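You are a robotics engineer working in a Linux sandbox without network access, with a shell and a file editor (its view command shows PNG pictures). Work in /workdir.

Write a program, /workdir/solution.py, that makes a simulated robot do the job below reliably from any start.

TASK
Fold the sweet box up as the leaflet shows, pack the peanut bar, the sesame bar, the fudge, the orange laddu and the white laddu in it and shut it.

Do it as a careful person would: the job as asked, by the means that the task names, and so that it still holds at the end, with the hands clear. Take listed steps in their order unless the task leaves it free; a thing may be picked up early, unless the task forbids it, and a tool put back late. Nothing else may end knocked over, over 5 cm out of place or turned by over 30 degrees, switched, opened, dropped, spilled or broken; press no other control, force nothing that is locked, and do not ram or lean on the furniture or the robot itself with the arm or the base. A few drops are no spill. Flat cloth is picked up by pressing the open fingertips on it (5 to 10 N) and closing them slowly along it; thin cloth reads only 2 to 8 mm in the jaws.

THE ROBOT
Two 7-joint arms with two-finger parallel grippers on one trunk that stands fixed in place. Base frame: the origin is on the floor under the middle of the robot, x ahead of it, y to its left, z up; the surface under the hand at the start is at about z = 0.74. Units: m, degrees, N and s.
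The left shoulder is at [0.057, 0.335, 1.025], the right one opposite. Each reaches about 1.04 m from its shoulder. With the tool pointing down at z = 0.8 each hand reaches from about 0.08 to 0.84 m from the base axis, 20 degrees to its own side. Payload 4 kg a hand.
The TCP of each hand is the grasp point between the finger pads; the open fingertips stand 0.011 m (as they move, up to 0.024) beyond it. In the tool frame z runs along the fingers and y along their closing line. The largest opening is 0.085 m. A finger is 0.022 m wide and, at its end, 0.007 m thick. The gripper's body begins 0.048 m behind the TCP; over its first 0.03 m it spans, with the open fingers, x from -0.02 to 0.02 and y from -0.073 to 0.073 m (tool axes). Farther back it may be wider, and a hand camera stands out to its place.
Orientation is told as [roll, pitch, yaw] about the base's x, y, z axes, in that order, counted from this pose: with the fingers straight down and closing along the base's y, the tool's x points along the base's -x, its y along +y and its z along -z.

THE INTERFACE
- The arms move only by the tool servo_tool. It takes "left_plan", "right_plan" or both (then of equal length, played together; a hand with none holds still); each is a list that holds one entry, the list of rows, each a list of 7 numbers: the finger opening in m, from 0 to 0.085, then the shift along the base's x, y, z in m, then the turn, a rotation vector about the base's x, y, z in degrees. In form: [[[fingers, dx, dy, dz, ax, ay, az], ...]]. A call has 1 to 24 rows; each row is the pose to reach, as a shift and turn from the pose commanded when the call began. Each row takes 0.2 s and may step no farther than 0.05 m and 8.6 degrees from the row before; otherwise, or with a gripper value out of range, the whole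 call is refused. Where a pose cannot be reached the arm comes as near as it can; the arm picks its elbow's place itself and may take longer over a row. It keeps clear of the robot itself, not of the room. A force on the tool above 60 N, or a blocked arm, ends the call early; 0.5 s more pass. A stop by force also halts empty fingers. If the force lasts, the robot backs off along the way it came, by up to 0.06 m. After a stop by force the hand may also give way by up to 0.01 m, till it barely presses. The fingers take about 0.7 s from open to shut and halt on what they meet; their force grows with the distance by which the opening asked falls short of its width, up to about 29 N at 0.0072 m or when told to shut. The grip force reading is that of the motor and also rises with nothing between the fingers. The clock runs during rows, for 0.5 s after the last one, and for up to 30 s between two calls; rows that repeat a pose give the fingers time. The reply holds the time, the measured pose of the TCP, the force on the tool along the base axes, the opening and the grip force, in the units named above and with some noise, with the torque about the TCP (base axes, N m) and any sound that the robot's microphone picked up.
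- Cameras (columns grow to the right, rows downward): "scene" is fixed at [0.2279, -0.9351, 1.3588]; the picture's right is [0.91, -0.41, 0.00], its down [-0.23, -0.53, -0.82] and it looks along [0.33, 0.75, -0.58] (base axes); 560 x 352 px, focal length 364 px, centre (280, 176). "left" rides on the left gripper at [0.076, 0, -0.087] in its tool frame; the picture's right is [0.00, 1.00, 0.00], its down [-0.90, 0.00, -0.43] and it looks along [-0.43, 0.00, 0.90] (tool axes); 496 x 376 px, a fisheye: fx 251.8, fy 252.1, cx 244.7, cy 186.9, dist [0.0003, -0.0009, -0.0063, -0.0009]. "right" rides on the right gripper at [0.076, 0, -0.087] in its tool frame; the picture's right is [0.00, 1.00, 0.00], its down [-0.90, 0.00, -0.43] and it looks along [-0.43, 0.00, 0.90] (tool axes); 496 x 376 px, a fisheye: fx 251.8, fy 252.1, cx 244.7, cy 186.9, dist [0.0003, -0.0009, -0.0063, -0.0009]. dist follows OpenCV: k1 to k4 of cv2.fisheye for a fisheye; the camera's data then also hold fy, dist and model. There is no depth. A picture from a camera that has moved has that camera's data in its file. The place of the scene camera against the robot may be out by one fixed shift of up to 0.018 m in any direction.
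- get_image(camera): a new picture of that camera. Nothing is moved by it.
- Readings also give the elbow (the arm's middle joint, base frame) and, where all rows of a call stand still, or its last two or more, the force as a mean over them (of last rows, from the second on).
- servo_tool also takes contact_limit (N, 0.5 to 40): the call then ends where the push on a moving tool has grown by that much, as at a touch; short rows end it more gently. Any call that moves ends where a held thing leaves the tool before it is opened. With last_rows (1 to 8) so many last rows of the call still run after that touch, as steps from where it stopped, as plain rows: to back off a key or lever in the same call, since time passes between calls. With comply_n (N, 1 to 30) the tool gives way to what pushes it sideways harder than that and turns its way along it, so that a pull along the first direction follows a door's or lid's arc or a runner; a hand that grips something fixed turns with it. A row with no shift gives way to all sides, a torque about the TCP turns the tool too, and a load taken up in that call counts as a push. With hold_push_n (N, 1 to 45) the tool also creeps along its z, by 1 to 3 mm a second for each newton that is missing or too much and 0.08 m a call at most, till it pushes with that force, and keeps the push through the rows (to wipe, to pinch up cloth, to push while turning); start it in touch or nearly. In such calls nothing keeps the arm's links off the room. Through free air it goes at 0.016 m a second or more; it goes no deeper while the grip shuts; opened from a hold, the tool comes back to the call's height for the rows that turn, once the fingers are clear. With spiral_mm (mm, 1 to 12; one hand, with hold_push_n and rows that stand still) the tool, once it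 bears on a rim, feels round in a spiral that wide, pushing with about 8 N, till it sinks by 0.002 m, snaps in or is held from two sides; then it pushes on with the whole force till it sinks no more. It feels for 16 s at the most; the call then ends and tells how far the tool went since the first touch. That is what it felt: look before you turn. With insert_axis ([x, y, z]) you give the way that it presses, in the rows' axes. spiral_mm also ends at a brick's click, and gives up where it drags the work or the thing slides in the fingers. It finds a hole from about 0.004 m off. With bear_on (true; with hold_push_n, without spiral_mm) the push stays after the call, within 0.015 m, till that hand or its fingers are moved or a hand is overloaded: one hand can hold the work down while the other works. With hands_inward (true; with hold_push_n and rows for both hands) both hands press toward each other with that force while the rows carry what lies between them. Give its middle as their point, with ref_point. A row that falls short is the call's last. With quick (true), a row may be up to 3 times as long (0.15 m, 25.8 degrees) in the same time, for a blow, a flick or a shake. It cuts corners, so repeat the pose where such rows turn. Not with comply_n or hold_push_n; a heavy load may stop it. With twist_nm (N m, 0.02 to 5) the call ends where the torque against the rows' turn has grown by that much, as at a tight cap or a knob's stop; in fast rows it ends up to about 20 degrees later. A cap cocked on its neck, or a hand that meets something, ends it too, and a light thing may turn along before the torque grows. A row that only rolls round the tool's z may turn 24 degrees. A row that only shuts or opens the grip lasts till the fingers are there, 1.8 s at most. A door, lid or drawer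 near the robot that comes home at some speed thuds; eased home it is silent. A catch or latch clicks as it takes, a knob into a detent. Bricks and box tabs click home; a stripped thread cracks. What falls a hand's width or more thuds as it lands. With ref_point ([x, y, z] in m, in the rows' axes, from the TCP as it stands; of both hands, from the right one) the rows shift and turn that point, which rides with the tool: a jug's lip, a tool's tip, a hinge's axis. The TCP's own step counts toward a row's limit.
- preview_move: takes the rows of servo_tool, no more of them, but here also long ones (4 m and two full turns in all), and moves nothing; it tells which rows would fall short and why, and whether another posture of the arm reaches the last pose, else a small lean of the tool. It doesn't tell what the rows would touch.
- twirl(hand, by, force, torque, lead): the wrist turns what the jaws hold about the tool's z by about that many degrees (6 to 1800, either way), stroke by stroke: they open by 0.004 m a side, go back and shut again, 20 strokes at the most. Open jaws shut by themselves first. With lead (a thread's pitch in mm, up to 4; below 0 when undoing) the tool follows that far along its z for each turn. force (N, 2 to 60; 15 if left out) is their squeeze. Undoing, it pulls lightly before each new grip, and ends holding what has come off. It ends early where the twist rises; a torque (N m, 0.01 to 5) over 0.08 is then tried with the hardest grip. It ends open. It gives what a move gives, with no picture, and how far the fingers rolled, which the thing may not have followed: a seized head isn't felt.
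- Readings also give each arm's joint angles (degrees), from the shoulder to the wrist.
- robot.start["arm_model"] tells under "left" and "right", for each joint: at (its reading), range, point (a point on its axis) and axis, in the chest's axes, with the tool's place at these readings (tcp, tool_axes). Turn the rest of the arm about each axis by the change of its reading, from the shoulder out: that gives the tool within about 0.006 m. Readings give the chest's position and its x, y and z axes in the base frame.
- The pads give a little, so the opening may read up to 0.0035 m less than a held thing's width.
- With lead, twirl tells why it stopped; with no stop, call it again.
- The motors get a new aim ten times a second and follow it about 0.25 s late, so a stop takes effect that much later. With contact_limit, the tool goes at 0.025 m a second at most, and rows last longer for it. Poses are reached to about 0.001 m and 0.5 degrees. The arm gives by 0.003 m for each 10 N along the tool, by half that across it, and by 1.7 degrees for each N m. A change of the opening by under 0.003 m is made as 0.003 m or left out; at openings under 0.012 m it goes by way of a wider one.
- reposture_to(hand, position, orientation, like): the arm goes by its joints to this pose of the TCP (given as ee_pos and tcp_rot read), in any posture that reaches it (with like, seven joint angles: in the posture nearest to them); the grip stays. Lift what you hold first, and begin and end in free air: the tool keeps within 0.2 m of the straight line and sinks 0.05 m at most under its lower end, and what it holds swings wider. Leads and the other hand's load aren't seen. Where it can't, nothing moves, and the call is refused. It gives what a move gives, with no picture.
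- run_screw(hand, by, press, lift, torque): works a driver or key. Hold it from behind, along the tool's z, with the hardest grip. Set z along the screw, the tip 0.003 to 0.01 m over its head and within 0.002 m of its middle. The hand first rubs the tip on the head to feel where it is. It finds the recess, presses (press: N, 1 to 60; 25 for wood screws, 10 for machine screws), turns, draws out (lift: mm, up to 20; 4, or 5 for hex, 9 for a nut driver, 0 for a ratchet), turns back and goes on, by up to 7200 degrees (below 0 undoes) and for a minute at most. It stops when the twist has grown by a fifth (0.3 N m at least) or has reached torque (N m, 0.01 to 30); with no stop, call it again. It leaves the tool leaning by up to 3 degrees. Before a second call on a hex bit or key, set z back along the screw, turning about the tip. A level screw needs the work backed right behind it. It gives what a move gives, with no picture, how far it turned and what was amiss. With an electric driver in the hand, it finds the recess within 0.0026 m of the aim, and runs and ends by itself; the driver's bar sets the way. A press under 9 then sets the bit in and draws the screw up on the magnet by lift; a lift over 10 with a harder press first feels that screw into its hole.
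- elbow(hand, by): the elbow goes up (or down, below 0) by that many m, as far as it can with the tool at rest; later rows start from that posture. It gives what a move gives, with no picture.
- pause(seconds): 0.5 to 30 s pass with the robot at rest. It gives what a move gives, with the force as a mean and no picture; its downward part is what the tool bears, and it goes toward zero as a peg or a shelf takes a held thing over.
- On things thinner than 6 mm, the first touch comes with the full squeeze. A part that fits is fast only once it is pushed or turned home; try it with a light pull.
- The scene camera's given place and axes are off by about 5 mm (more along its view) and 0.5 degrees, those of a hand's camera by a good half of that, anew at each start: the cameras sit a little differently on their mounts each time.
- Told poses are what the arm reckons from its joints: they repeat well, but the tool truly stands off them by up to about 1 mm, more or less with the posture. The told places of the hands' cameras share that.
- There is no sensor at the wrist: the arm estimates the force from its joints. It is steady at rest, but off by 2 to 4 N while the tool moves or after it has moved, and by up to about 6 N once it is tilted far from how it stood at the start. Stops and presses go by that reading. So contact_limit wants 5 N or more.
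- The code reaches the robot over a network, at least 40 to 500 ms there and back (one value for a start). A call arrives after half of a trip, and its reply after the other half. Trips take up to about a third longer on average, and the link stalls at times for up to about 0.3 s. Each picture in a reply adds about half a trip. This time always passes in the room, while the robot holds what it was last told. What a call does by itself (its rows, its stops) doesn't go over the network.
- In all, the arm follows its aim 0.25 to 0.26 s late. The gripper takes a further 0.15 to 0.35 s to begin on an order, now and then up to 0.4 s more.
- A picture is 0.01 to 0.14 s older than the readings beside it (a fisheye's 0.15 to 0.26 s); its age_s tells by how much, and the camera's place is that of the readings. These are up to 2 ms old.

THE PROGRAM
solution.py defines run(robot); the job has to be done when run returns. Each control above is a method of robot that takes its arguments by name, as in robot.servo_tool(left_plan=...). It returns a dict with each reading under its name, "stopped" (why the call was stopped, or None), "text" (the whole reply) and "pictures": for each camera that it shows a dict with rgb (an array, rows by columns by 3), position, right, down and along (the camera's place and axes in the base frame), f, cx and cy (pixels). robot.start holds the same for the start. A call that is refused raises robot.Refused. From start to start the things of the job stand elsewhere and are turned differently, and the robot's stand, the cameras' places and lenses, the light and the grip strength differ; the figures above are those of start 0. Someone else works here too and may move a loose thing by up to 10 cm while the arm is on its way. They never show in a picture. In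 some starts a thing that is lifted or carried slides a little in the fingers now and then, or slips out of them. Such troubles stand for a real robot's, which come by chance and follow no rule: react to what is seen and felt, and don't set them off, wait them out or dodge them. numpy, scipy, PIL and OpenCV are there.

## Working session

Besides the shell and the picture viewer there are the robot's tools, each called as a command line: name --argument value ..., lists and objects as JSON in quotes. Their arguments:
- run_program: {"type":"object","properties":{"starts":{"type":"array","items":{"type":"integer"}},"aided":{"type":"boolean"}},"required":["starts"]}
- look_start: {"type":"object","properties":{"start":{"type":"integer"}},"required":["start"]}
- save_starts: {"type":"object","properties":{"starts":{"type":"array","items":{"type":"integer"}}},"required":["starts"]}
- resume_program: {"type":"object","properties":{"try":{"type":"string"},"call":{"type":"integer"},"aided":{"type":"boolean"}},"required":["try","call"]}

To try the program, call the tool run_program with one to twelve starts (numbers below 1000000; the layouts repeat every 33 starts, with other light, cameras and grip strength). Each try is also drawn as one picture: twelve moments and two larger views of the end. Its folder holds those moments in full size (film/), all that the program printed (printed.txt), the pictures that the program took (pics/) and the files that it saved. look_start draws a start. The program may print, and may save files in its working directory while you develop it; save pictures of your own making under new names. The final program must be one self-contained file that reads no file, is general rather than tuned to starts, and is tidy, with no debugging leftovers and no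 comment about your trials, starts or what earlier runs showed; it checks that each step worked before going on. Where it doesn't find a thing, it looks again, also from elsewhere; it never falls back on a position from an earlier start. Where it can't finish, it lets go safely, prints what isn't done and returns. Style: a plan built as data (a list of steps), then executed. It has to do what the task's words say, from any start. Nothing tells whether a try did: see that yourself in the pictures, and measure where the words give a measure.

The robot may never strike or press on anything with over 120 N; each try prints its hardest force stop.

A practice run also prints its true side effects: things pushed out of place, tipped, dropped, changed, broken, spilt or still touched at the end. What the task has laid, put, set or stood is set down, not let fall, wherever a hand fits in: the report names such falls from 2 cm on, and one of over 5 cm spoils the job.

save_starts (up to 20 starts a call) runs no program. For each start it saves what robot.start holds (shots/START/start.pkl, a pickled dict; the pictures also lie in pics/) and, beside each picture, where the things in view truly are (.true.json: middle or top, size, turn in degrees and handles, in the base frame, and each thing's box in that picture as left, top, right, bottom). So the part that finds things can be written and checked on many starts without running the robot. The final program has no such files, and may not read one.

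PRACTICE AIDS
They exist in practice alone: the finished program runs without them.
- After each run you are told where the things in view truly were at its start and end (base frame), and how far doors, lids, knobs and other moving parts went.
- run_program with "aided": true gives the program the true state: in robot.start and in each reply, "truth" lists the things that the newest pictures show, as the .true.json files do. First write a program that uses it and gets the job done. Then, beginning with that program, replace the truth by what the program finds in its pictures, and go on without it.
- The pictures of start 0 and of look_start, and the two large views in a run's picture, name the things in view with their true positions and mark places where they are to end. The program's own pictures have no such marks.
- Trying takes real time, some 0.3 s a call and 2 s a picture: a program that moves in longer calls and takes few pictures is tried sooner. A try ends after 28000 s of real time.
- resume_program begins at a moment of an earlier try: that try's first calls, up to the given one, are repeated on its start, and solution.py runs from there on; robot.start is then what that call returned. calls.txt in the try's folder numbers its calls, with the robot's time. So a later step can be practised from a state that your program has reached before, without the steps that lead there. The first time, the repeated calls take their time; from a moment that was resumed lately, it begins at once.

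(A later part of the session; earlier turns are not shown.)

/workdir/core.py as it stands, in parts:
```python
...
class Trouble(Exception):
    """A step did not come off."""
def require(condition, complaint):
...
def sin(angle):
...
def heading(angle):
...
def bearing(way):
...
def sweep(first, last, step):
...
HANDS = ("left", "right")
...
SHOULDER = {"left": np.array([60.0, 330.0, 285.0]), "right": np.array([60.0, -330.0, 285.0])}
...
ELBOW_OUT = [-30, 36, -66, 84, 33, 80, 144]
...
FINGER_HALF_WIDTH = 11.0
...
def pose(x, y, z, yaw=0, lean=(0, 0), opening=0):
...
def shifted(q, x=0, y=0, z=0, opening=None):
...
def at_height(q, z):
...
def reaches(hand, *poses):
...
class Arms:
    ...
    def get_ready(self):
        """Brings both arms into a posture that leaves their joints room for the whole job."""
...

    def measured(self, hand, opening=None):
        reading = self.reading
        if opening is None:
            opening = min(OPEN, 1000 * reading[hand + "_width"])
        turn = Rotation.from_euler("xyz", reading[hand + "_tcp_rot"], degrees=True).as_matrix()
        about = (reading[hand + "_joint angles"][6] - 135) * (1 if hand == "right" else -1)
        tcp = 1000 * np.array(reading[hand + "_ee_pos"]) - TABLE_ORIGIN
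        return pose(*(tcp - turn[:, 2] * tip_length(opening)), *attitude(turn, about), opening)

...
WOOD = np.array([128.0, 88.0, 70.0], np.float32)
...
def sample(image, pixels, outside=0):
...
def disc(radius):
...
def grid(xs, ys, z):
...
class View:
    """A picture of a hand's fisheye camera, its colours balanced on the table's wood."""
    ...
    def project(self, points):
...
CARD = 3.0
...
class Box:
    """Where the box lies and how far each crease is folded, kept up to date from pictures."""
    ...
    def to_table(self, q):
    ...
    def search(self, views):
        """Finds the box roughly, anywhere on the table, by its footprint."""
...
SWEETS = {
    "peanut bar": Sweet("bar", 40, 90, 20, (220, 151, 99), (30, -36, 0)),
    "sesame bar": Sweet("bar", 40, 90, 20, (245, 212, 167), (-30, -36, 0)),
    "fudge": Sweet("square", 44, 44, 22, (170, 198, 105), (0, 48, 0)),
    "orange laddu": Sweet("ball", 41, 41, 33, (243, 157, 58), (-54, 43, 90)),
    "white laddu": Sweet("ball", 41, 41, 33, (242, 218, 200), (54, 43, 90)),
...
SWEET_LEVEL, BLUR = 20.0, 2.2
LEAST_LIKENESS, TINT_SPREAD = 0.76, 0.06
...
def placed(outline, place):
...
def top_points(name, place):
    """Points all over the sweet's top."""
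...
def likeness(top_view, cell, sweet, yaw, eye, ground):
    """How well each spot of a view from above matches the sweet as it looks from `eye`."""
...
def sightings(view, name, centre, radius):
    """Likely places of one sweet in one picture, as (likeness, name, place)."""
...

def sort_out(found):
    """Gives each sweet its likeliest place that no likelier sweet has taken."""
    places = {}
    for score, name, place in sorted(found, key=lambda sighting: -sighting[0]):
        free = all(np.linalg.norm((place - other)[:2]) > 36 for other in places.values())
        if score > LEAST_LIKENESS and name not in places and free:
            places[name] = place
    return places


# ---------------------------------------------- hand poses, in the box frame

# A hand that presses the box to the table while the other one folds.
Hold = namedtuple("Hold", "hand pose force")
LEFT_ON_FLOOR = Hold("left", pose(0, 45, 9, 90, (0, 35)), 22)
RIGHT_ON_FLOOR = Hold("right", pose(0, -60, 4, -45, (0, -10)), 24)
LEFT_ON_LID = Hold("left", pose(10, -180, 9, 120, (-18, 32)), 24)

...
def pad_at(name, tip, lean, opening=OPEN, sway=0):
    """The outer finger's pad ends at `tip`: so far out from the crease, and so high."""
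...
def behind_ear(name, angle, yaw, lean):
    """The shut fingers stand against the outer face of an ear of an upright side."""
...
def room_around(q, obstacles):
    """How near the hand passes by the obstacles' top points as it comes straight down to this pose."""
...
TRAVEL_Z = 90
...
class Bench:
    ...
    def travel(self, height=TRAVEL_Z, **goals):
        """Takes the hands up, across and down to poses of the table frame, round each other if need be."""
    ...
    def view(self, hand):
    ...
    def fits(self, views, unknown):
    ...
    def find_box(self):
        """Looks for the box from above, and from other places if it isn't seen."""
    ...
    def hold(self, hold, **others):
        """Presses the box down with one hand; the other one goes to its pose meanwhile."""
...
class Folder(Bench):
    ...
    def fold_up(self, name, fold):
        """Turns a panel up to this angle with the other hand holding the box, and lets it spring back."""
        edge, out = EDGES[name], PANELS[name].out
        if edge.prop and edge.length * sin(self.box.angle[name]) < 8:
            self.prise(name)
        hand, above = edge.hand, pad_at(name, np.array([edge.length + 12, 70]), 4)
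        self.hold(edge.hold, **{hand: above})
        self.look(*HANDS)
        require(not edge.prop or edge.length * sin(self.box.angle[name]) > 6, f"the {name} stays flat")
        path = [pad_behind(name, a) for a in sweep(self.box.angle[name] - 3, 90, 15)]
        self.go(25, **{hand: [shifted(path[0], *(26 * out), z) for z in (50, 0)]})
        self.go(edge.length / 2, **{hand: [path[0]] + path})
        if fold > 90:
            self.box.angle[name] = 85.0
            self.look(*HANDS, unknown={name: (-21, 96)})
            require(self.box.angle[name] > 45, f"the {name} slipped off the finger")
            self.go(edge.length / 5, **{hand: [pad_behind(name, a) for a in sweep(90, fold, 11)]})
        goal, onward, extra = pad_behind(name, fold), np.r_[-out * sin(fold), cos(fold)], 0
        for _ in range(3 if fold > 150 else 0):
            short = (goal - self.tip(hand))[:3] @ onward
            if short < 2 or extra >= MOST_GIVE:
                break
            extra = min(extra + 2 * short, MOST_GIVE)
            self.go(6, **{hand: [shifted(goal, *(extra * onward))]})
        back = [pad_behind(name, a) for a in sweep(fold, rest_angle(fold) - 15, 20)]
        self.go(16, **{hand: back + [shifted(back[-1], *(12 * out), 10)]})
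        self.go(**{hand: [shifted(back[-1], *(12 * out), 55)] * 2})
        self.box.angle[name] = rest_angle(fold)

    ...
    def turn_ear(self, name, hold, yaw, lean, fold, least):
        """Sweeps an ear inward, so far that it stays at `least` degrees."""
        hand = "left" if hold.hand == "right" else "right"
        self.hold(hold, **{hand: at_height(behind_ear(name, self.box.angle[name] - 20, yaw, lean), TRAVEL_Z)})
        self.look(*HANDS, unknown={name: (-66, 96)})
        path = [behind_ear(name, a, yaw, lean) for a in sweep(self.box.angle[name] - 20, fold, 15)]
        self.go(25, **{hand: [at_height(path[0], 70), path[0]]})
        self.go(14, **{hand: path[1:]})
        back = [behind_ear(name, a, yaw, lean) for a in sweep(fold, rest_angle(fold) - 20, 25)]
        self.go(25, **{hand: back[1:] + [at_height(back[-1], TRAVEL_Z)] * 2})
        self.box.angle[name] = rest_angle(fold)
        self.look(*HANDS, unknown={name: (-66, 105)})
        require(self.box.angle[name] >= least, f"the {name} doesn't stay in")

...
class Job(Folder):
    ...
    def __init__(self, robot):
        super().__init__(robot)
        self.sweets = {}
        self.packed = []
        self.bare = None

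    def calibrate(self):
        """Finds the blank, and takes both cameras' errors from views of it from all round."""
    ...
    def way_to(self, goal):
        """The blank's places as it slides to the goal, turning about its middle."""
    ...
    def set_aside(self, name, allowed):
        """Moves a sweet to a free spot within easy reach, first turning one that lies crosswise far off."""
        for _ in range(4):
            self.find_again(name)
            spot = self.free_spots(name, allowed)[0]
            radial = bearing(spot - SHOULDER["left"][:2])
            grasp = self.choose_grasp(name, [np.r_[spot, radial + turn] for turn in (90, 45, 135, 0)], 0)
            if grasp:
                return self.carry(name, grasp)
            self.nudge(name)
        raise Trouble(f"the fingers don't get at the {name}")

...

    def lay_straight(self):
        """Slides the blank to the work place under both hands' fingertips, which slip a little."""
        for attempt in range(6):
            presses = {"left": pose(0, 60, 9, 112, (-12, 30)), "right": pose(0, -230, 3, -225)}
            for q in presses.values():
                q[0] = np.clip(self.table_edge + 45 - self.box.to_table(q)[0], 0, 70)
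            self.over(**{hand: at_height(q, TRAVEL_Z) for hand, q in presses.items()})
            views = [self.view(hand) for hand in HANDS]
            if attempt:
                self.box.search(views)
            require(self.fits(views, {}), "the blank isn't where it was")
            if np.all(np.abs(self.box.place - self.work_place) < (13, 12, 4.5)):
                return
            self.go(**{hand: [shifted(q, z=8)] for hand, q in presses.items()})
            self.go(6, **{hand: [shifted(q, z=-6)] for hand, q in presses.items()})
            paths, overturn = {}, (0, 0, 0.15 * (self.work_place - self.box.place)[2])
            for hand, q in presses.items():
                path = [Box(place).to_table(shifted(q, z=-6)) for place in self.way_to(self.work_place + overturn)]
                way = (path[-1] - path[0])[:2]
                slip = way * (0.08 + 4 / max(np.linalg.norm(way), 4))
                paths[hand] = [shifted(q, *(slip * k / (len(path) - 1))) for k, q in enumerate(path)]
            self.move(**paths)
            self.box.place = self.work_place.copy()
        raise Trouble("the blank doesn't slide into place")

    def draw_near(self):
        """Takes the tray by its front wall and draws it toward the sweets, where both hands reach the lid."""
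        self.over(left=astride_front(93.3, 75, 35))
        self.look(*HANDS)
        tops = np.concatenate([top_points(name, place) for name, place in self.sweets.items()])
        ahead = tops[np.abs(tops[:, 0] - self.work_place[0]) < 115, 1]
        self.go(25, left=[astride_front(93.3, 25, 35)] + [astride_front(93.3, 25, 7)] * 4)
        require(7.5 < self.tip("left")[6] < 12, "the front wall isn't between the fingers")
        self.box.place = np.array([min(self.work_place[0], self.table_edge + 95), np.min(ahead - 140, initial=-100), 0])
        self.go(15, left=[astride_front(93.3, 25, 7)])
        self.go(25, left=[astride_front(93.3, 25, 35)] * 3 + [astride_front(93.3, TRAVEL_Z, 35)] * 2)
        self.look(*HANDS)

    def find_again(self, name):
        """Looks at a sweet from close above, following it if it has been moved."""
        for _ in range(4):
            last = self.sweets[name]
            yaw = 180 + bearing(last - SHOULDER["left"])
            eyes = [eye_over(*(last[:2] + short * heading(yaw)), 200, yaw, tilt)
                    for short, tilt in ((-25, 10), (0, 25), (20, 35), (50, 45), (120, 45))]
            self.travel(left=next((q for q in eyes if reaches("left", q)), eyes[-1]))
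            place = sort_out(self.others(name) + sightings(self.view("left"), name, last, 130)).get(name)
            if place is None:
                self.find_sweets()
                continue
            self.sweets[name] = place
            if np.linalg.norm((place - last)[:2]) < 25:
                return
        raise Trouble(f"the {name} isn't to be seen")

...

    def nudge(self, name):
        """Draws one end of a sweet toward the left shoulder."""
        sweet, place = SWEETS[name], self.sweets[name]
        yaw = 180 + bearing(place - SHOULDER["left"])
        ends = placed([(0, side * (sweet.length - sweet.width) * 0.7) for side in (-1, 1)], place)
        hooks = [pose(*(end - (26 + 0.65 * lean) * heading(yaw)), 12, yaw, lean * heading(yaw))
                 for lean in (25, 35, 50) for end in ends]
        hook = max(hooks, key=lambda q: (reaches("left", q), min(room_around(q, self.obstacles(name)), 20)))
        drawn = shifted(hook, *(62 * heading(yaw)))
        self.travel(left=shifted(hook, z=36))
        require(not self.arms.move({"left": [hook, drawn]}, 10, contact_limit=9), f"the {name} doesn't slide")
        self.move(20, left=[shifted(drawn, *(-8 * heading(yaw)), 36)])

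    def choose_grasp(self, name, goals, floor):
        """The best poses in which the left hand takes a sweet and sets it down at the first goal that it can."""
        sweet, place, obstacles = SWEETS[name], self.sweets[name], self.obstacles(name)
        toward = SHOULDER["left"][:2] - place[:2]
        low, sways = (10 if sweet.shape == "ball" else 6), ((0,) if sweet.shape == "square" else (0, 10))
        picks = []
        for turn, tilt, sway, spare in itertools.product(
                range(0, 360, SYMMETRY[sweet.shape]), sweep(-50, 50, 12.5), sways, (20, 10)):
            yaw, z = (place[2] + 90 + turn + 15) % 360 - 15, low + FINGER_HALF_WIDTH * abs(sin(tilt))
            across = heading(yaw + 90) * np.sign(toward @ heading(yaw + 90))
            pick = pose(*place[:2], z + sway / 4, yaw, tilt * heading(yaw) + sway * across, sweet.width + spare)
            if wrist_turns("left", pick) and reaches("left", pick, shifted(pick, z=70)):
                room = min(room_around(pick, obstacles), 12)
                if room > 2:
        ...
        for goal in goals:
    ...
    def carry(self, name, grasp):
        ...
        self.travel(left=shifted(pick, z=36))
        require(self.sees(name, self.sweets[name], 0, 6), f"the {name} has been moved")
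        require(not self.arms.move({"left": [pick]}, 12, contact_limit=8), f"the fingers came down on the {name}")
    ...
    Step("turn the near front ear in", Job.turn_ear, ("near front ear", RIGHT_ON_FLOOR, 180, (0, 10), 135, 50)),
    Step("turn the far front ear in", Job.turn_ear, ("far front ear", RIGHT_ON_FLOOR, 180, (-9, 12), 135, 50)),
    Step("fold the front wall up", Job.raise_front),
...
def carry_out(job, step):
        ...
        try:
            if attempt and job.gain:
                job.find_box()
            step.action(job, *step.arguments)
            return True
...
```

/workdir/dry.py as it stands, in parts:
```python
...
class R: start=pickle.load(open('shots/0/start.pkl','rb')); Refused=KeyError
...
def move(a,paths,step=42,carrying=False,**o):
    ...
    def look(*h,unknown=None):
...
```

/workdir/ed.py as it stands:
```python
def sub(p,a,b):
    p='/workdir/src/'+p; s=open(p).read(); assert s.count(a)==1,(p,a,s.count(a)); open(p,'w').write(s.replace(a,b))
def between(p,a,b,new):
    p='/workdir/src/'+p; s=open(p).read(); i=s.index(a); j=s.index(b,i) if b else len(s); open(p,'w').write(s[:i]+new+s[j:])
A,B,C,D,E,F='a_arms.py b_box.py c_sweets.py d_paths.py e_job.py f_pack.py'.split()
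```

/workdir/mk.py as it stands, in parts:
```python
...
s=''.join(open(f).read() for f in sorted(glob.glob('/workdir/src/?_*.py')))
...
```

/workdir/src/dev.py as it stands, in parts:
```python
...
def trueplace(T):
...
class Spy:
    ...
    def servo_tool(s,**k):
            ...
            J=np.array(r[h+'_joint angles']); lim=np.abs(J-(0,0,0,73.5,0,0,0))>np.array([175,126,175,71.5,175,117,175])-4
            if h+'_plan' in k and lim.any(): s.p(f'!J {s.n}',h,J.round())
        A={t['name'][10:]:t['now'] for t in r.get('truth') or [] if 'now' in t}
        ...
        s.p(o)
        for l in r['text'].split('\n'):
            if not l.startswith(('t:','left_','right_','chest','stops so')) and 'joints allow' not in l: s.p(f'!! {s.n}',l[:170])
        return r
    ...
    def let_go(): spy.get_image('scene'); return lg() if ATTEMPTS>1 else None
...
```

View /workdir/tmp/m.png

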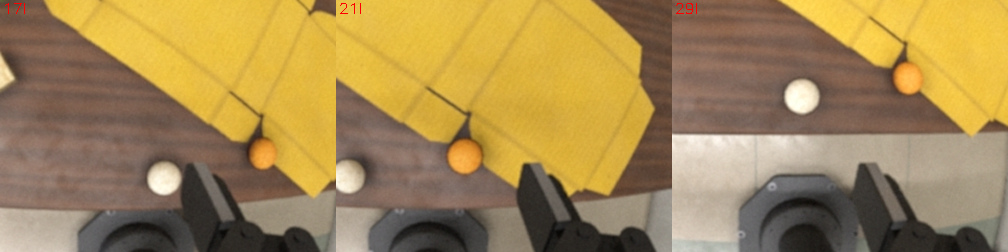

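```bash
cd /workdir && cat t_sw2.py; nproc; cat > /tmp/t.py <<'E'
import sys,glob; sys.path.insert(0,'/workdir')
from core import *
import pickle
for d in sorted(glob.glob('/workdir/runs/058*')):
  O=pickle.load(open(d+'/out.pkl','rb'))
  o=[]
  for p in O['pics']:
    if p['hand']=='left' and p['step'] in (1,21):
        v=View('left',p['pic'],O['gain']['left'],O['errors']['left']); T={t['name']:t for t in p['truth']}
        if 'orange laddu' not in T: continue
        c=np.array(T['orange laddu']['centre'])*1000-(0,0,735)
        px=sample(v.rgb,v.project(grid(c[0]+sweep(-11,11,2),c[1]+sweep(-11,11,2),c[2]))).reshape(-1,3)+1
        im=cv2.GaussianBlur(v.rgb,(0,0),.7)[v.card>0]
        if len(im): o.append(f"{p['step']}: or {np.percentile(px[:,1]/px[:,0],(50,90)).round(2)} card {np.percentile(im[:,1]/im[:,0],(10,50)).round(2)}")
  print(d[-7:],o[0],o[-1])
E
python3 /tmp/t.py
```

```text
import pickle,glob,sys,collections
import core
from core import *
I=[];TT=collections.defaultdict(list);R=collections.defaultdict(list); Fa=collections.defaultdict(list); E=collections.defaultdict(list)
for d in sys.argv[1:]:
  for d in glob.glob('runs/'+d):
    O=pickle.load(open(d+'/out.pkl','rb'))
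    for p in O['pics'][:24]:
        if p['hand']!='left' or not p['truth']: continue
        T={t['name']:t for t in p['truth']}; v=View('left',p['pic'],O['gain']['left'],O['errors']['left'])
        for n in SWEETS:
            if n not in T or T[n]['foot_top_z'][0]>.7415: continue
            c=np.array(T[n]['centre'][:2])*1000; px=v.project(np.r_[c,20])
            if not(60<px[0]<436 and 30<px[1]<250): continue
            S=sightings(v,n,c,130); g=[s for s in S if np.linalg.norm(s[2][:2]-c)<12]
            R[n].append(g[0][0] if g else 0); Fa[n].append(max([s[0] for s in S if np.linalg.norm(s[2][:2]-c)>=12]+[0]))
            if R[n][-1]<.81: im=cv2.resize(cv2.getRectSubPix(np.clip(v.rgb,0,255).astype(np.uint8),(100,100),tuple(px)),(130,130)); cv2.putText(im,f'{n[:3]} {R[n][-1]:.2f} {p["step"]}',(2,12),0,.45,(255,0,0),1); I.append(im)
            for s_ in S:
                if s_[0]>.68:
                    sw=SWEETS[n]; ends=[(x,side*(sw.length/2-i)) for x in (-6,0,6) for side in (-1,1) for i in (6,9,12)]
                    col=np.median(sample(v.rgb,v.project(np.c_[placed(ends,s_[2]),np.full(len(ends),20)])[None])[0],axis=0); TT[n,bool(g) and s_ is g[0]].append((tint_error(v,sw,s_[2]),*col))
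            if g: E[n].append(np.linalg.norm(g[0][2][:2]-c))
for n in SWEETS: print(n,(np.sort(R[n])*100).astype(int),'false',(np.sort(Fa[n])[-6:]*100).astype(int),'err',np.round(np.percentile(E[n],[50,100]),1))
I+=[I[0]*0]*(-len(I)%8); cv2.imwrite('tmp/m.png',np.vstack([np.hstack(I[i:i+8]) for i in range(0,len(I),8)])[...,::-1])
for k in sorted(TT): a=np.array(TT[k]); print(k,len(a),np.percentile(a[:,0],[0,25,50,90,100]).round(3),np.median(a[:,1:],0).round())
2
_start0 1: or [0.66 0.7 ] card [0.72 0.77] 1: or [0.64 0.68] card [0.71 0.75]
_start2 1: or [0.59 0.61] card [0.7  0.71] 1: or [0.62 0.64] card [0.7  0.71]
start25 1: or [0.73 0.75] card [0.75 0.78] 1: or [0.66 0.69] card [0.71 0.77]
start28 1: or [0.66 0.73] card [0.74 0.75] 1: or [0.78 0.89] card [0.72 0.74]
_start5 1: or [0.66 0.69] card [0.7  0.75] 21: or [0.6  0.79] card [0.63 0.71]
_start7 1: or [0.76 0.8 ] card [0.77 0.83] 1: or [0.8  0.82] card [0.76 0.79]
```

```bash
cd /workdir && python3 - <<'E'
from ed import *
between(C,"def best_matches(","    scores = np.array([likeness",'''def from_above(view, xs, ys, cell):
    """The view laid out flat, and the colour of the ground; wide stretches of plain card are given that colour."""
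    pixels = view.project(grid(xs, ys, SWEET_LEVEL))
    flat, wood, card = sample(view.rgb, pixels), sample(view.wood, pixels) > 0.5, sample(view.card, pixels) > 0.5
    ground = np.median(np.vstack([flat[max(wood, card, key=np.sum)], WOOD]), axis=0).clip(0, 255)
    if card.any():
        hue = cv2.GaussianBlur(flat[..., 1] / (flat[..., 0] + 1), (0, 0), 1 / cell)
        plain = (card & (np.abs(hue - np.median(hue[card])) < 0.04)).astype(np.uint8)
        _, patches = cv2.connectedComponents(cv2.morphologyEx(plain, cv2.MORPH_OPEN, disc(round(3 / cell))))
        wide = (patches > 0) & (np.bincount(patches.ravel())[patches] * cell ** 2 > 2000)
        flat[cv2.dilate(wide.astype(np.uint8), disc(round(2 / cell))) > 0] = ground
    return cv2.GaussianBlur(flat, (0, 0), BLUR / cell), ground


def best_matches(view, sweet, centre, radius, cell, yaws, eye, count=1):
    """The places within `radius` of `centre` that look most like the sweet, with their likeness."""
    steps = np.arange(-radius - 66, radius + 66 + cell, cell)
    xs, ys = centre[0] + steps, centre[1] + steps
    top_view, ground = from_above(view, xs, ys, cell)
''')
E
python3 t_sw2.py '058*' | head -8|cut -c1-250; ./mk.py; python3 t_sw2.py '058*' | head -8 | cut -c1-250
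```

```text
peanut bar [ 0 79 88 88 89 90 90 90 90 91 92 92 92 92 93 94 94 94 94 95 95 95 95 95
 95 95] false [85 86 86 88 89 90] err [1. 2.]
sesame bar [ 0  0 77 82 87 87 89 90 91 91 91 91 91 91 91 93 93 93 94 94 95 95 95 95
 95 95] false [65 65 65 68 79 82] err [1.4 2.2]
fudge [70 77 77 85 85 85 87 87 87 88 88 89 90 90 90 91 91 91 92 93 93 93 94 94
 94 94 94 95 95 95 95 95 96 96 96] false [59 60 60 60 61 62] err [2.  4.1]
orange laddu [ 0  0  0  0  0  0  0  0  0  0 87 89 89 89 89 91 92 93 93 93 94 94 95 95
 95 95 95 95 95 96 96 96 96 97] false [44 46 50 53 55 66] err [1. 3.]
peanut bar [ 0 79 88 88 89 90 90 90 90 91 92 92 92 92 93 94 94 94 94 95 95 95 95 95
 95 95] false [85 86 86 88 89 90] err [1. 2.]
sesame bar [ 0  0 77 82 87 87 88 90 90 90 91 91 91 91 91 93 93 93 94 94 95 95 95 95
 95 96] false [65 65 65 68 79 82] err [1.4 2.2]
fudge [70 77 77 84 85 86 87 87 87 88 88 89 90 90 90 91 91 91 92 93 93 93 94 94
 94 94 94 95 95 95 95 95 96 96 96] false [59 60 60 60 61 62] err [2.  4.1]
orange laddu [ 0  0  0  0  0  0  0  0  0 41 87 89 89 89 89 91 92 93 93 93 94 94 95 95
 95 95 95 95 95 96 96 96 96 97] false [40 40 40 42 42 55] err [1. 4.]
```

View /workdir/tmp/m.png

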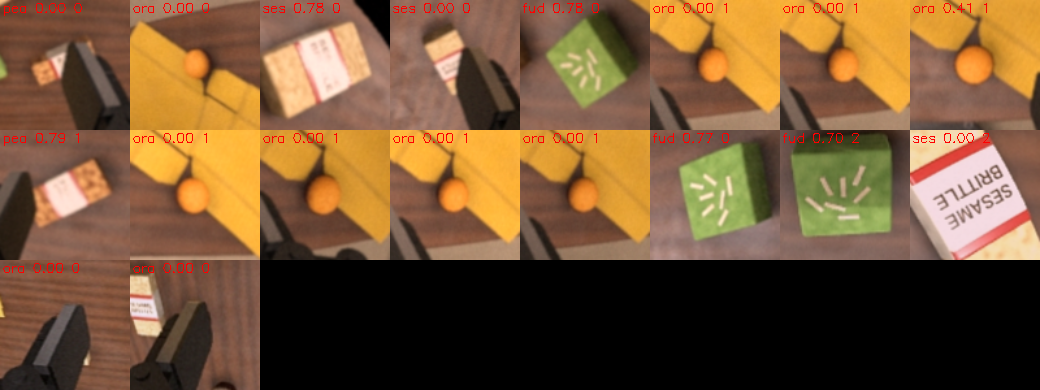

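```bash
cd /workdir && cat > /tmp/t.py <<'E'
import sys; sys.path.insert(0,'/workdir')
from core import *
import pickle
O=pickle.load(open('/workdir/runs/058_start2/out.pkl','rb')); I=[]
for p in O['pics']:
    if p['n'] in (17,21,29):
        v=View('left',p['pic'],O['gain']['left'],O['errors']['left']); s=np.arange(-80,81.)
        a,g=from_above(v,493+s,-27+s,1); print(g); I+=[sample(v.rgb,v.project(grid(493+s,-27+s,20))),a]
print([t for t in p['truth'] if 'laddu' in t['name']])
cv2.imwrite('/workdir/tmp/m.png',np.hstack(I).clip(0,255)[::-1,::-1,::-1])
E
python3 /tmp/t.py
```

```text
[241.1153   168.80997   55.973938]
[230.08002 160.00467  52.76063]
[255.       184.7934    63.055557]
[{'name': 'orange laddu', 'centre': [0.493, -0.027, 0.756], 'size': [0.041, 0.041, 0.033], 'yaw': 18.0, 'tilt': 0, 'foot_top_z': [0.74, 0.773]}, {'name': 'white laddu', 'centre': [0.469, 0.102, 0.756], 'size': [0.041, 0.041, 0.033], 'yaw': 9.0, 'tilt': 0, 'foot_top_z': [0.74, 0.773]}][ WARN:0@0.282] global loadsave.cpp:1063 imwrite_ Unsupported depth image for selected encoder is fallbacked to CV_8U.
```

View /workdir/tmp/m.png

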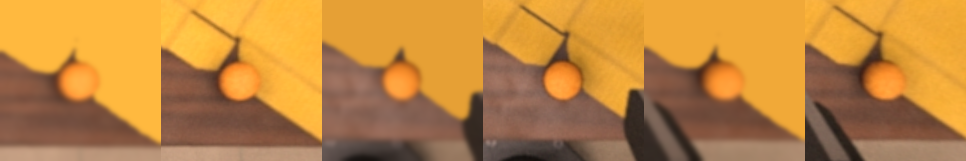

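```bash
cd /workdir && cat > t_in.py <<'E'
import pickle,glob,sys,collections
from core import *
R=collections.defaultdict(list); Fa=collections.defaultdict(list)
for d in sys.argv[1:]:
  for d in glob.glob('runs/'+d):
    O=pickle.load(open(d+'/out.pkl','rb'))
    for p in O['pics']:
        if p['hand']!='left' or not p['truth'] or not 17<=p['step']<=21 or p['pic']['position'][2]<.92: continue
        T={t['name']:t for t in p['truth']}; v=View('left',p['pic'],O['gain']['left'],O['errors']['left'])
        for n in SWEETS:
            if n not in T or not .7415<T[n]['foot_top_z'][0]<.745: continue
            c=np.array(T[n]['centre'][:2])*1000; px=v.project(np.r_[c,20])
            if not(90<px[0]<406 and 30<px[1]<230): continue
            S=sightings(v,n,c,130); g=[s for s in S if np.linalg.norm(s[2][:2]-c)<8]
            R[n].append(g[0][0] if g else 0); Fa[n].append(max([s[0] for s in S if np.linalg.norm(s[2][:2]-c)>=8]+[0]))
for n in SWEETS: print(n,len(R[n]),(np.percentile(R[n] or [0],[0,10,25,50,100])*100).astype(int),'false',(np.sort(Fa[n])[-4:]*100).astype(int))
E
python3 t_in.py '05[56]_*' 058_start5 058_start25; python3 - <<'E'
from ed import *
sub(C,"flat[max(wood, card, key=np.sum)], WOOD]","flat[wood if 4 * wood.sum() > card.sum() else card], WOOD]")
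E
./mk.py; python3 t_in.py '05[56]_*' 058_start5 058_start25;  python3 t_sw2.py '058*' | head -10 | cut -c1-250; python3 - <<'E'
from ed import *
sub(C,"flat[wood if 4 * wood.sum() > card.sum() else card], WOOD]","flat[wood], WOOD]")
E
./mk.py; python3 t_in.py '05[56]_*' 058_start5 058_start25
```

```text
peanut bar 30 [57 75 88 91 93] false [90 92 92 92]
sesame bar 21 [72 86 87 88 90] false [65 67 68 69]
fudge 11 [82 84 88 89 92] false [56 57 58 58]
orange laddu 4 [87 87 87 89 94] false [28 29 32 40]
white laddu 2 [88 88 89 90 92] false [62 67]
peanut bar 30 [64 75 87 91 93] false [90 92 92 92]
sesame bar 21 [72 86 87 88 90] false [65 67 70 71]
fudge 11 [72 76 86 89 93] false [56 57 57 58]
orange laddu 4 [87 87 87 89 92] false [29 32 32 43]
white laddu 2 [85 85 85 86 86] false [63 67]
peanut bar [ 0 79 88 88 89 90 90 90 90 91 92 92 92 92 93 94 94 94 94 95 95 95 95 95
 95 95] false [85 86 86 88 89 90] err [1. 2.]
sesame bar [ 0  0 77 82 87 87 88 90 90 90 91 91 91 91 91 93 93 93 94 94 95 95 95 95
 95 96] false [65 65 65 68 79 82] err [1.4 2.2]
fudge [70 77 77 84 85 86 87 87 87 88 88 89 90 90 90 91 91 91 92 93 93 93 94 94
 94 94 94 95 95 95 95 95 96 96 96] false [59 60 60 60 61 62] err [2.  4.1]
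orange laddu [ 0  0 87 89 89 89 89 91 92 93 93 93 94 94 95 95 95 95 95 95 95 96 96 96
 96 96 96 97 97 97 97 97 97 97] false [50 51 52 53 55 59] err [1.2 3. ]
white laddu [90 90 92 93 94 94 95 96 96 96 96 96 97 97 97 97 97 97 97 98 98 98 98 98
 98 98 98 98 98 98 99] false [71 72 73 74 75 76] err [1.4 3.6]
peanut bar 30 [56 73 85 86 92] false [83 83 84 85]
sesame bar 21 [55 67 76 81 86] false [65 67 70 71]
fudge 11 [62 72 79 85 93] false [40 40 43 46]
orange laddu 4 [74 74 74 80 92] false [19 22 22 43]
white laddu 2 [85 85 85 86 86] false [63 66]
```

```bash
cd /workdir && python3 - <<'E'
from ed import *
sub(C,"flat[wood], WOOD]","flat[wood if 2.5 * wood.sum() > card.sum() else card], WOOD]")
between(C,"def sort_out(found):",None,'''def sort_out(found):
    """Shares the places out among the sweets so that their likenesses add up to the most."""

    def apart(a, b):
        return np.linalg.norm((a[2] - b[2])[:2]) > 36

    choices = {name: [] for name in SWEETS}
    for seen in sorted(found, key=lambda seen: -seen[0]):
        if seen[0] > LEAST_LIKENESS and all(apart(seen, better) for better in choices[seen[1]]):
            choices[seen[1]].append(seen)
    sets = (list(filter(None, picks)) for picks in itertools.product(*(own[:3] + [None] for own in choices.values())))
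    best = max((picks for picks in sets if all(itertools.starmap(apart, itertools.combinations(picks, 2)))),
               key=lambda picks: sum(seen[0] for seen in picks))
    return {name: place for _, name, place in best}


''')
sub(A,'''    def measured(self, hand, opening=None):''','''    def is_twisted(self):
        """Whether an elbow or a wrist has swung over to its other side."""
        return any(np.any(np.abs(np.subtract(self.reading[hand + "_joint angles"], ELBOW_OUT))[[2, 4, 5]] > (120, 120, 80))
                   for hand in HANDS)

    def measured(self, hand, opening=None):''')
sub(D,'pose(0, -60, 4, -45, (0, -10))','pose(0, -60, 5, -45, (7, -7))')
sub(E,'''        self.hold(hold, **{hand: at_height(behind_ear(name, self.box.angle[name] - 20, yaw, lean), TRAVEL_Z)})
        self.look(*HANDS, unknown={name: (-66, 96)})
        path = [behind_ear(name, a, yaw, lean) for a in sweep(self.box.angle[name] - 20, fold, 15)]
''','''        path = [behind_ear(name, a, yaw, lean) for a in sweep(-60, fold, 15)]
        self.hold(hold, **{hand: at_height(path[0], TRAVEL_Z)})
        self.look(*HANDS)
''')
sub(E,'''        require(not edge.prop or edge.length * sin(self.box.angle[name]) > 6, f"the {name} stays flat")
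''','''        if edge.length * sin(self.box.angle[name]) < 6:
            rim = self.box.to_table(pad_at(name, np.array([edge.length, 0]), 0, 0))
            require(rim[0] < self.table_edge - 17, f"the finger doesn't get under the {name}")
''')
between(F,"    def lay_straight(self):","    def draw_near(self):",'''    def is_in_place(self):
        return np.all(np.abs(self.box.place - self.work_place) < (13, 12, 4.5))

    def drag_paths(self):
        """For each hand, the poses in which its fingertips go along with the blank to the work place."""
        places = self.way_to(self.work_place + (0, 0, 0.15 * (self.work_place - self.box.place)[2]))
        paths = {}
        for hand, y, yaw, leans in (("left", 60, 112, (0, 16, 32)), ("right", -230, -225, (0, 16))):
            x = np.clip(self.table_edge + 45 - placed((0, y), self.box.place)[0], 0, 70)
            for lean in leans:
                touch = pose(x, y, CARD + FINGER_HALF_WIDTH * sin(lean), yaw, lean * heading(yaw))
                paths[hand] = [Box(place).to_table(touch) for place in places]
                if reaches(hand, *paths[hand]):
                    break
        return paths

    def lay_straight(self):
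        """Slides the blank to the work place; the fingertips slip a little, and those with the longer way press harder."""
        for attempt in range(7):
            self.travel(**{hand: at_height(path[0], TRAVEL_Z) for hand, path in self.drag_paths().items()})
            views = [self.view(hand) for hand in HANDS]
            if attempt:
                self.box.search(views)
            require(self.fits(views, {}), "the blank isn't where it was")
            if self.is_in_place():
                return
            paths = self.drag_paths()
            self.move(**{hand: [shifted(path[0], z=8)] for hand, path in paths.items()})
            lengths = {hand: max(np.linalg.norm((path[-1] - path[0])[:2]), 4) for hand, path in paths.items()}
            for hand, path in paths.items():
                slip = (path[-1] - path[0])[:2] * (0.08 + 4 / lengths[hand])
                depth = 3 + 6 * lengths[hand] / max(lengths.values())
                paths[hand] = [shifted(q, *(slip * k / (len(path) - 1)), -depth) for k, q in enumerate(path)]
            self.move(6, **{hand: path[:1] for hand, path in paths.items()})
            self.move(**paths)
            self.box.place = self.work_place.copy()
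        raise Trouble("the blank doesn't slide into place")

''')
between(F,"    def nudge(self, name):","    def choose_grasp(",'''    def nudge(self, name, depth):
        """Draws a sweet toward the left shoulder under the fingertips, as far as the way is clear."""
        sweet, place, obstacles = SWEETS[name], self.sweets[name], self.obstacles(name)
        yaw = 180 + bearing(place - SHOULDER["left"])
        ends = placed([(0, side * (sweet.length - sweet.width) / 2) for side in (-1, 1)], place)
        touches = [pose(*max(ends, key=heading(yaw).dot), sweet.height + FINGER_HALF_WIDTH * sin(lean),
                        yaw, lean * heading(yaw)) for lean in (20, 35, 50, 60)]
        touch = next((q for q in touches if reaches("left", q)), touches[-1])

        def is_clear(way):
            tops = top_points(name, place + (*way, 0))
            return (np.linalg.norm((tops[:, None] - obstacles)[..., :2], axis=2).min() > 8
                    and room_around(shifted(touch, *way), obstacles) > 4)

        ways = (length * heading(yaw + turn) for length in (130, 90, 50) for turn in (0, -20, 20, -40, 40, -60, 60))
        way = next((way for way in ways if all(is_clear(way * k) for k in sweep(0.2, 1, 0.2))), None)
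        require(way is not None, f"the {name} is hemmed in")
        self.travel(left=shifted(touch, z=12))
        self.move(5, left=[shifted(touch, z=-depth)])
        self.move(15, left=[shifted(touch, *way, -depth)] * 2 + [shifted(touch, *way, 30)])

''')
sub(F,'''        """Moves a sweet to a free spot within easy reach, first turning one that lies crosswise far off."""
        for _ in range(4):''','''        """Moves a sweet to a free spot within easy reach, first drawing nearer one that lies crosswise far off."""
        for depth in (1.5, 2.5, 3, 3.5, 3.5):''')
sub(F,"self.nudge(name)","self.nudge(name, depth)")
sub(F,"self.sweets[name], 0, 6)","self.sweets[name], 0, 13)")
sub(F,'''        self.box.place = np.array([min(self.work_place[0], self.table_edge + 95), np.min(ahead - 140, initial=-100), 0])
''','''        self.work_place[:2] = min(self.work_place[0], self.table_edge + 95), np.min(ahead - 140, initial=-100)
        self.box.place = self.work_place.copy()
''')
sub(F,'''    def find_again(self, name):''','''    def take_stock(self, after_trouble):
        """Readies the arms for a step; after trouble, also finds the box and brings it back if it has strayed."""
        if self.arms.is_twisted():
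            self.let_go()
            self.arms.move({hand: [at_height(q, max(q[2], 230))] for hand, q in self.arms.aim.items()})
            self.arms.get_ready()
        if after_trouble and self.gain:
            self.find_box()
            if self.laid_out and not self.is_in_place(1 if not self.packed else 3):
                if self.box.angle["front wall"] > 75:
                    self.draw_near()
                else:
                    self.lay_straight()

    def find_again(self, name):''')
sub(F,'''    def is_in_place(self):
        return np.all(np.abs(self.box.place - self.work_place) < (13, 12, 4.5))''','''    def is_in_place(self, slack=1):
        return np.all(np.abs(self.box.place - self.work_place) / slack < (13, 12, 4.5))''')
sub(F,'''            if self.is_in_place():
                return''','''            if self.is_in_place():
                self.laid_out = True
                return''')
sub(F,"        self.bare = None\n","        self.bare = None\n        self.laid_out = False\n")
sub(F,'''            if attempt and job.gain:
                job.find_box()
''','''            job.take_stock(attempt > 0)
''')
sub('dev.py',"        s.p(o)\n        for l in","        tp=trueplace(r.get('truth') or [])\n        if tp is not None and np.any(np.abs(tp-s.tp)>(2.5,2.5,1.5)): o+=' *box'+','.join(f'{x:.0f}' for x in tp-j.box.place); s.tp=tp\n        s.p(o)\n        for l in")
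sub('dev.py',"s.n=0;","s.n=0; s.tp=np.zeros(3);")
sub('dev.py',"if h+'_plan' in k and lim.any():","if h+'_plan' in k and (lim.any() or J[5]<10):")
E
./mk.py att=2 && python3 dry.py
```

```text
time [320.5000000000001]
(4, 'fold_up:12') {'Rmin': 261}
(4, 'fold_up:13') {'gap': 10}
(4, 'fold_up:18') {'gap': 8}
(4, 'fold_up:27') {'gap': 8}
(5, 'fold_up:18') {'gap': 8}
(5, 'fold_up:27') {'gap': 8}
(6, 'turn_ear:7') {'gap': 10}
(7, 'hold:4') {'Lmax': 734}
(7, 'turn_ear:6') {'Lmax': 730}
(9, 'roll_in:8') {'gap': 4}
(9, 'roll_in:9') {'gap': 0}
(9, 'roll_in:10') {'gap': -1}
(9, 'roll_in:12') {'gap': 7}
(9, 'roll_in:17') {'gap': 7}
(22, 'shut_lid:28') {'gap': -4}
(22, 'shut_lid:30') {'gap': 2}
```

```bash
cd /workdir && python3 - <<'E'
from ed import *
sub(D,'pose(0, -60, 5, -45, (7, -7))','pose(0, -60, 6, -45, (11, -11))')
sub(F,'(-9, 12), 135','(-11, 15), 135')
E
./mk.py att=2 && python3 dry.py
```

```text
time [320.1000000000001]
(4, 'fold_up:12') {'Rmin': 261}
(4, 'fold_up:13') {'gap': 10}
(4, 'fold_up:18') {'gap': 8}
(4, 'fold_up:27') {'gap': 8}
(5, 'fold_up:18') {'gap': 8}
(5, 'fold_up:27') {'gap': 8}
(9, 'roll_in:8') {'gap': 7}
(9, 'roll_in:9') {'gap': 3}
(9, 'roll_in:10') {'gap': 5}
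(22, 'shut_lid:28') {'gap': -4}
(22, 'shut_lid:30') {'gap': 2}
```

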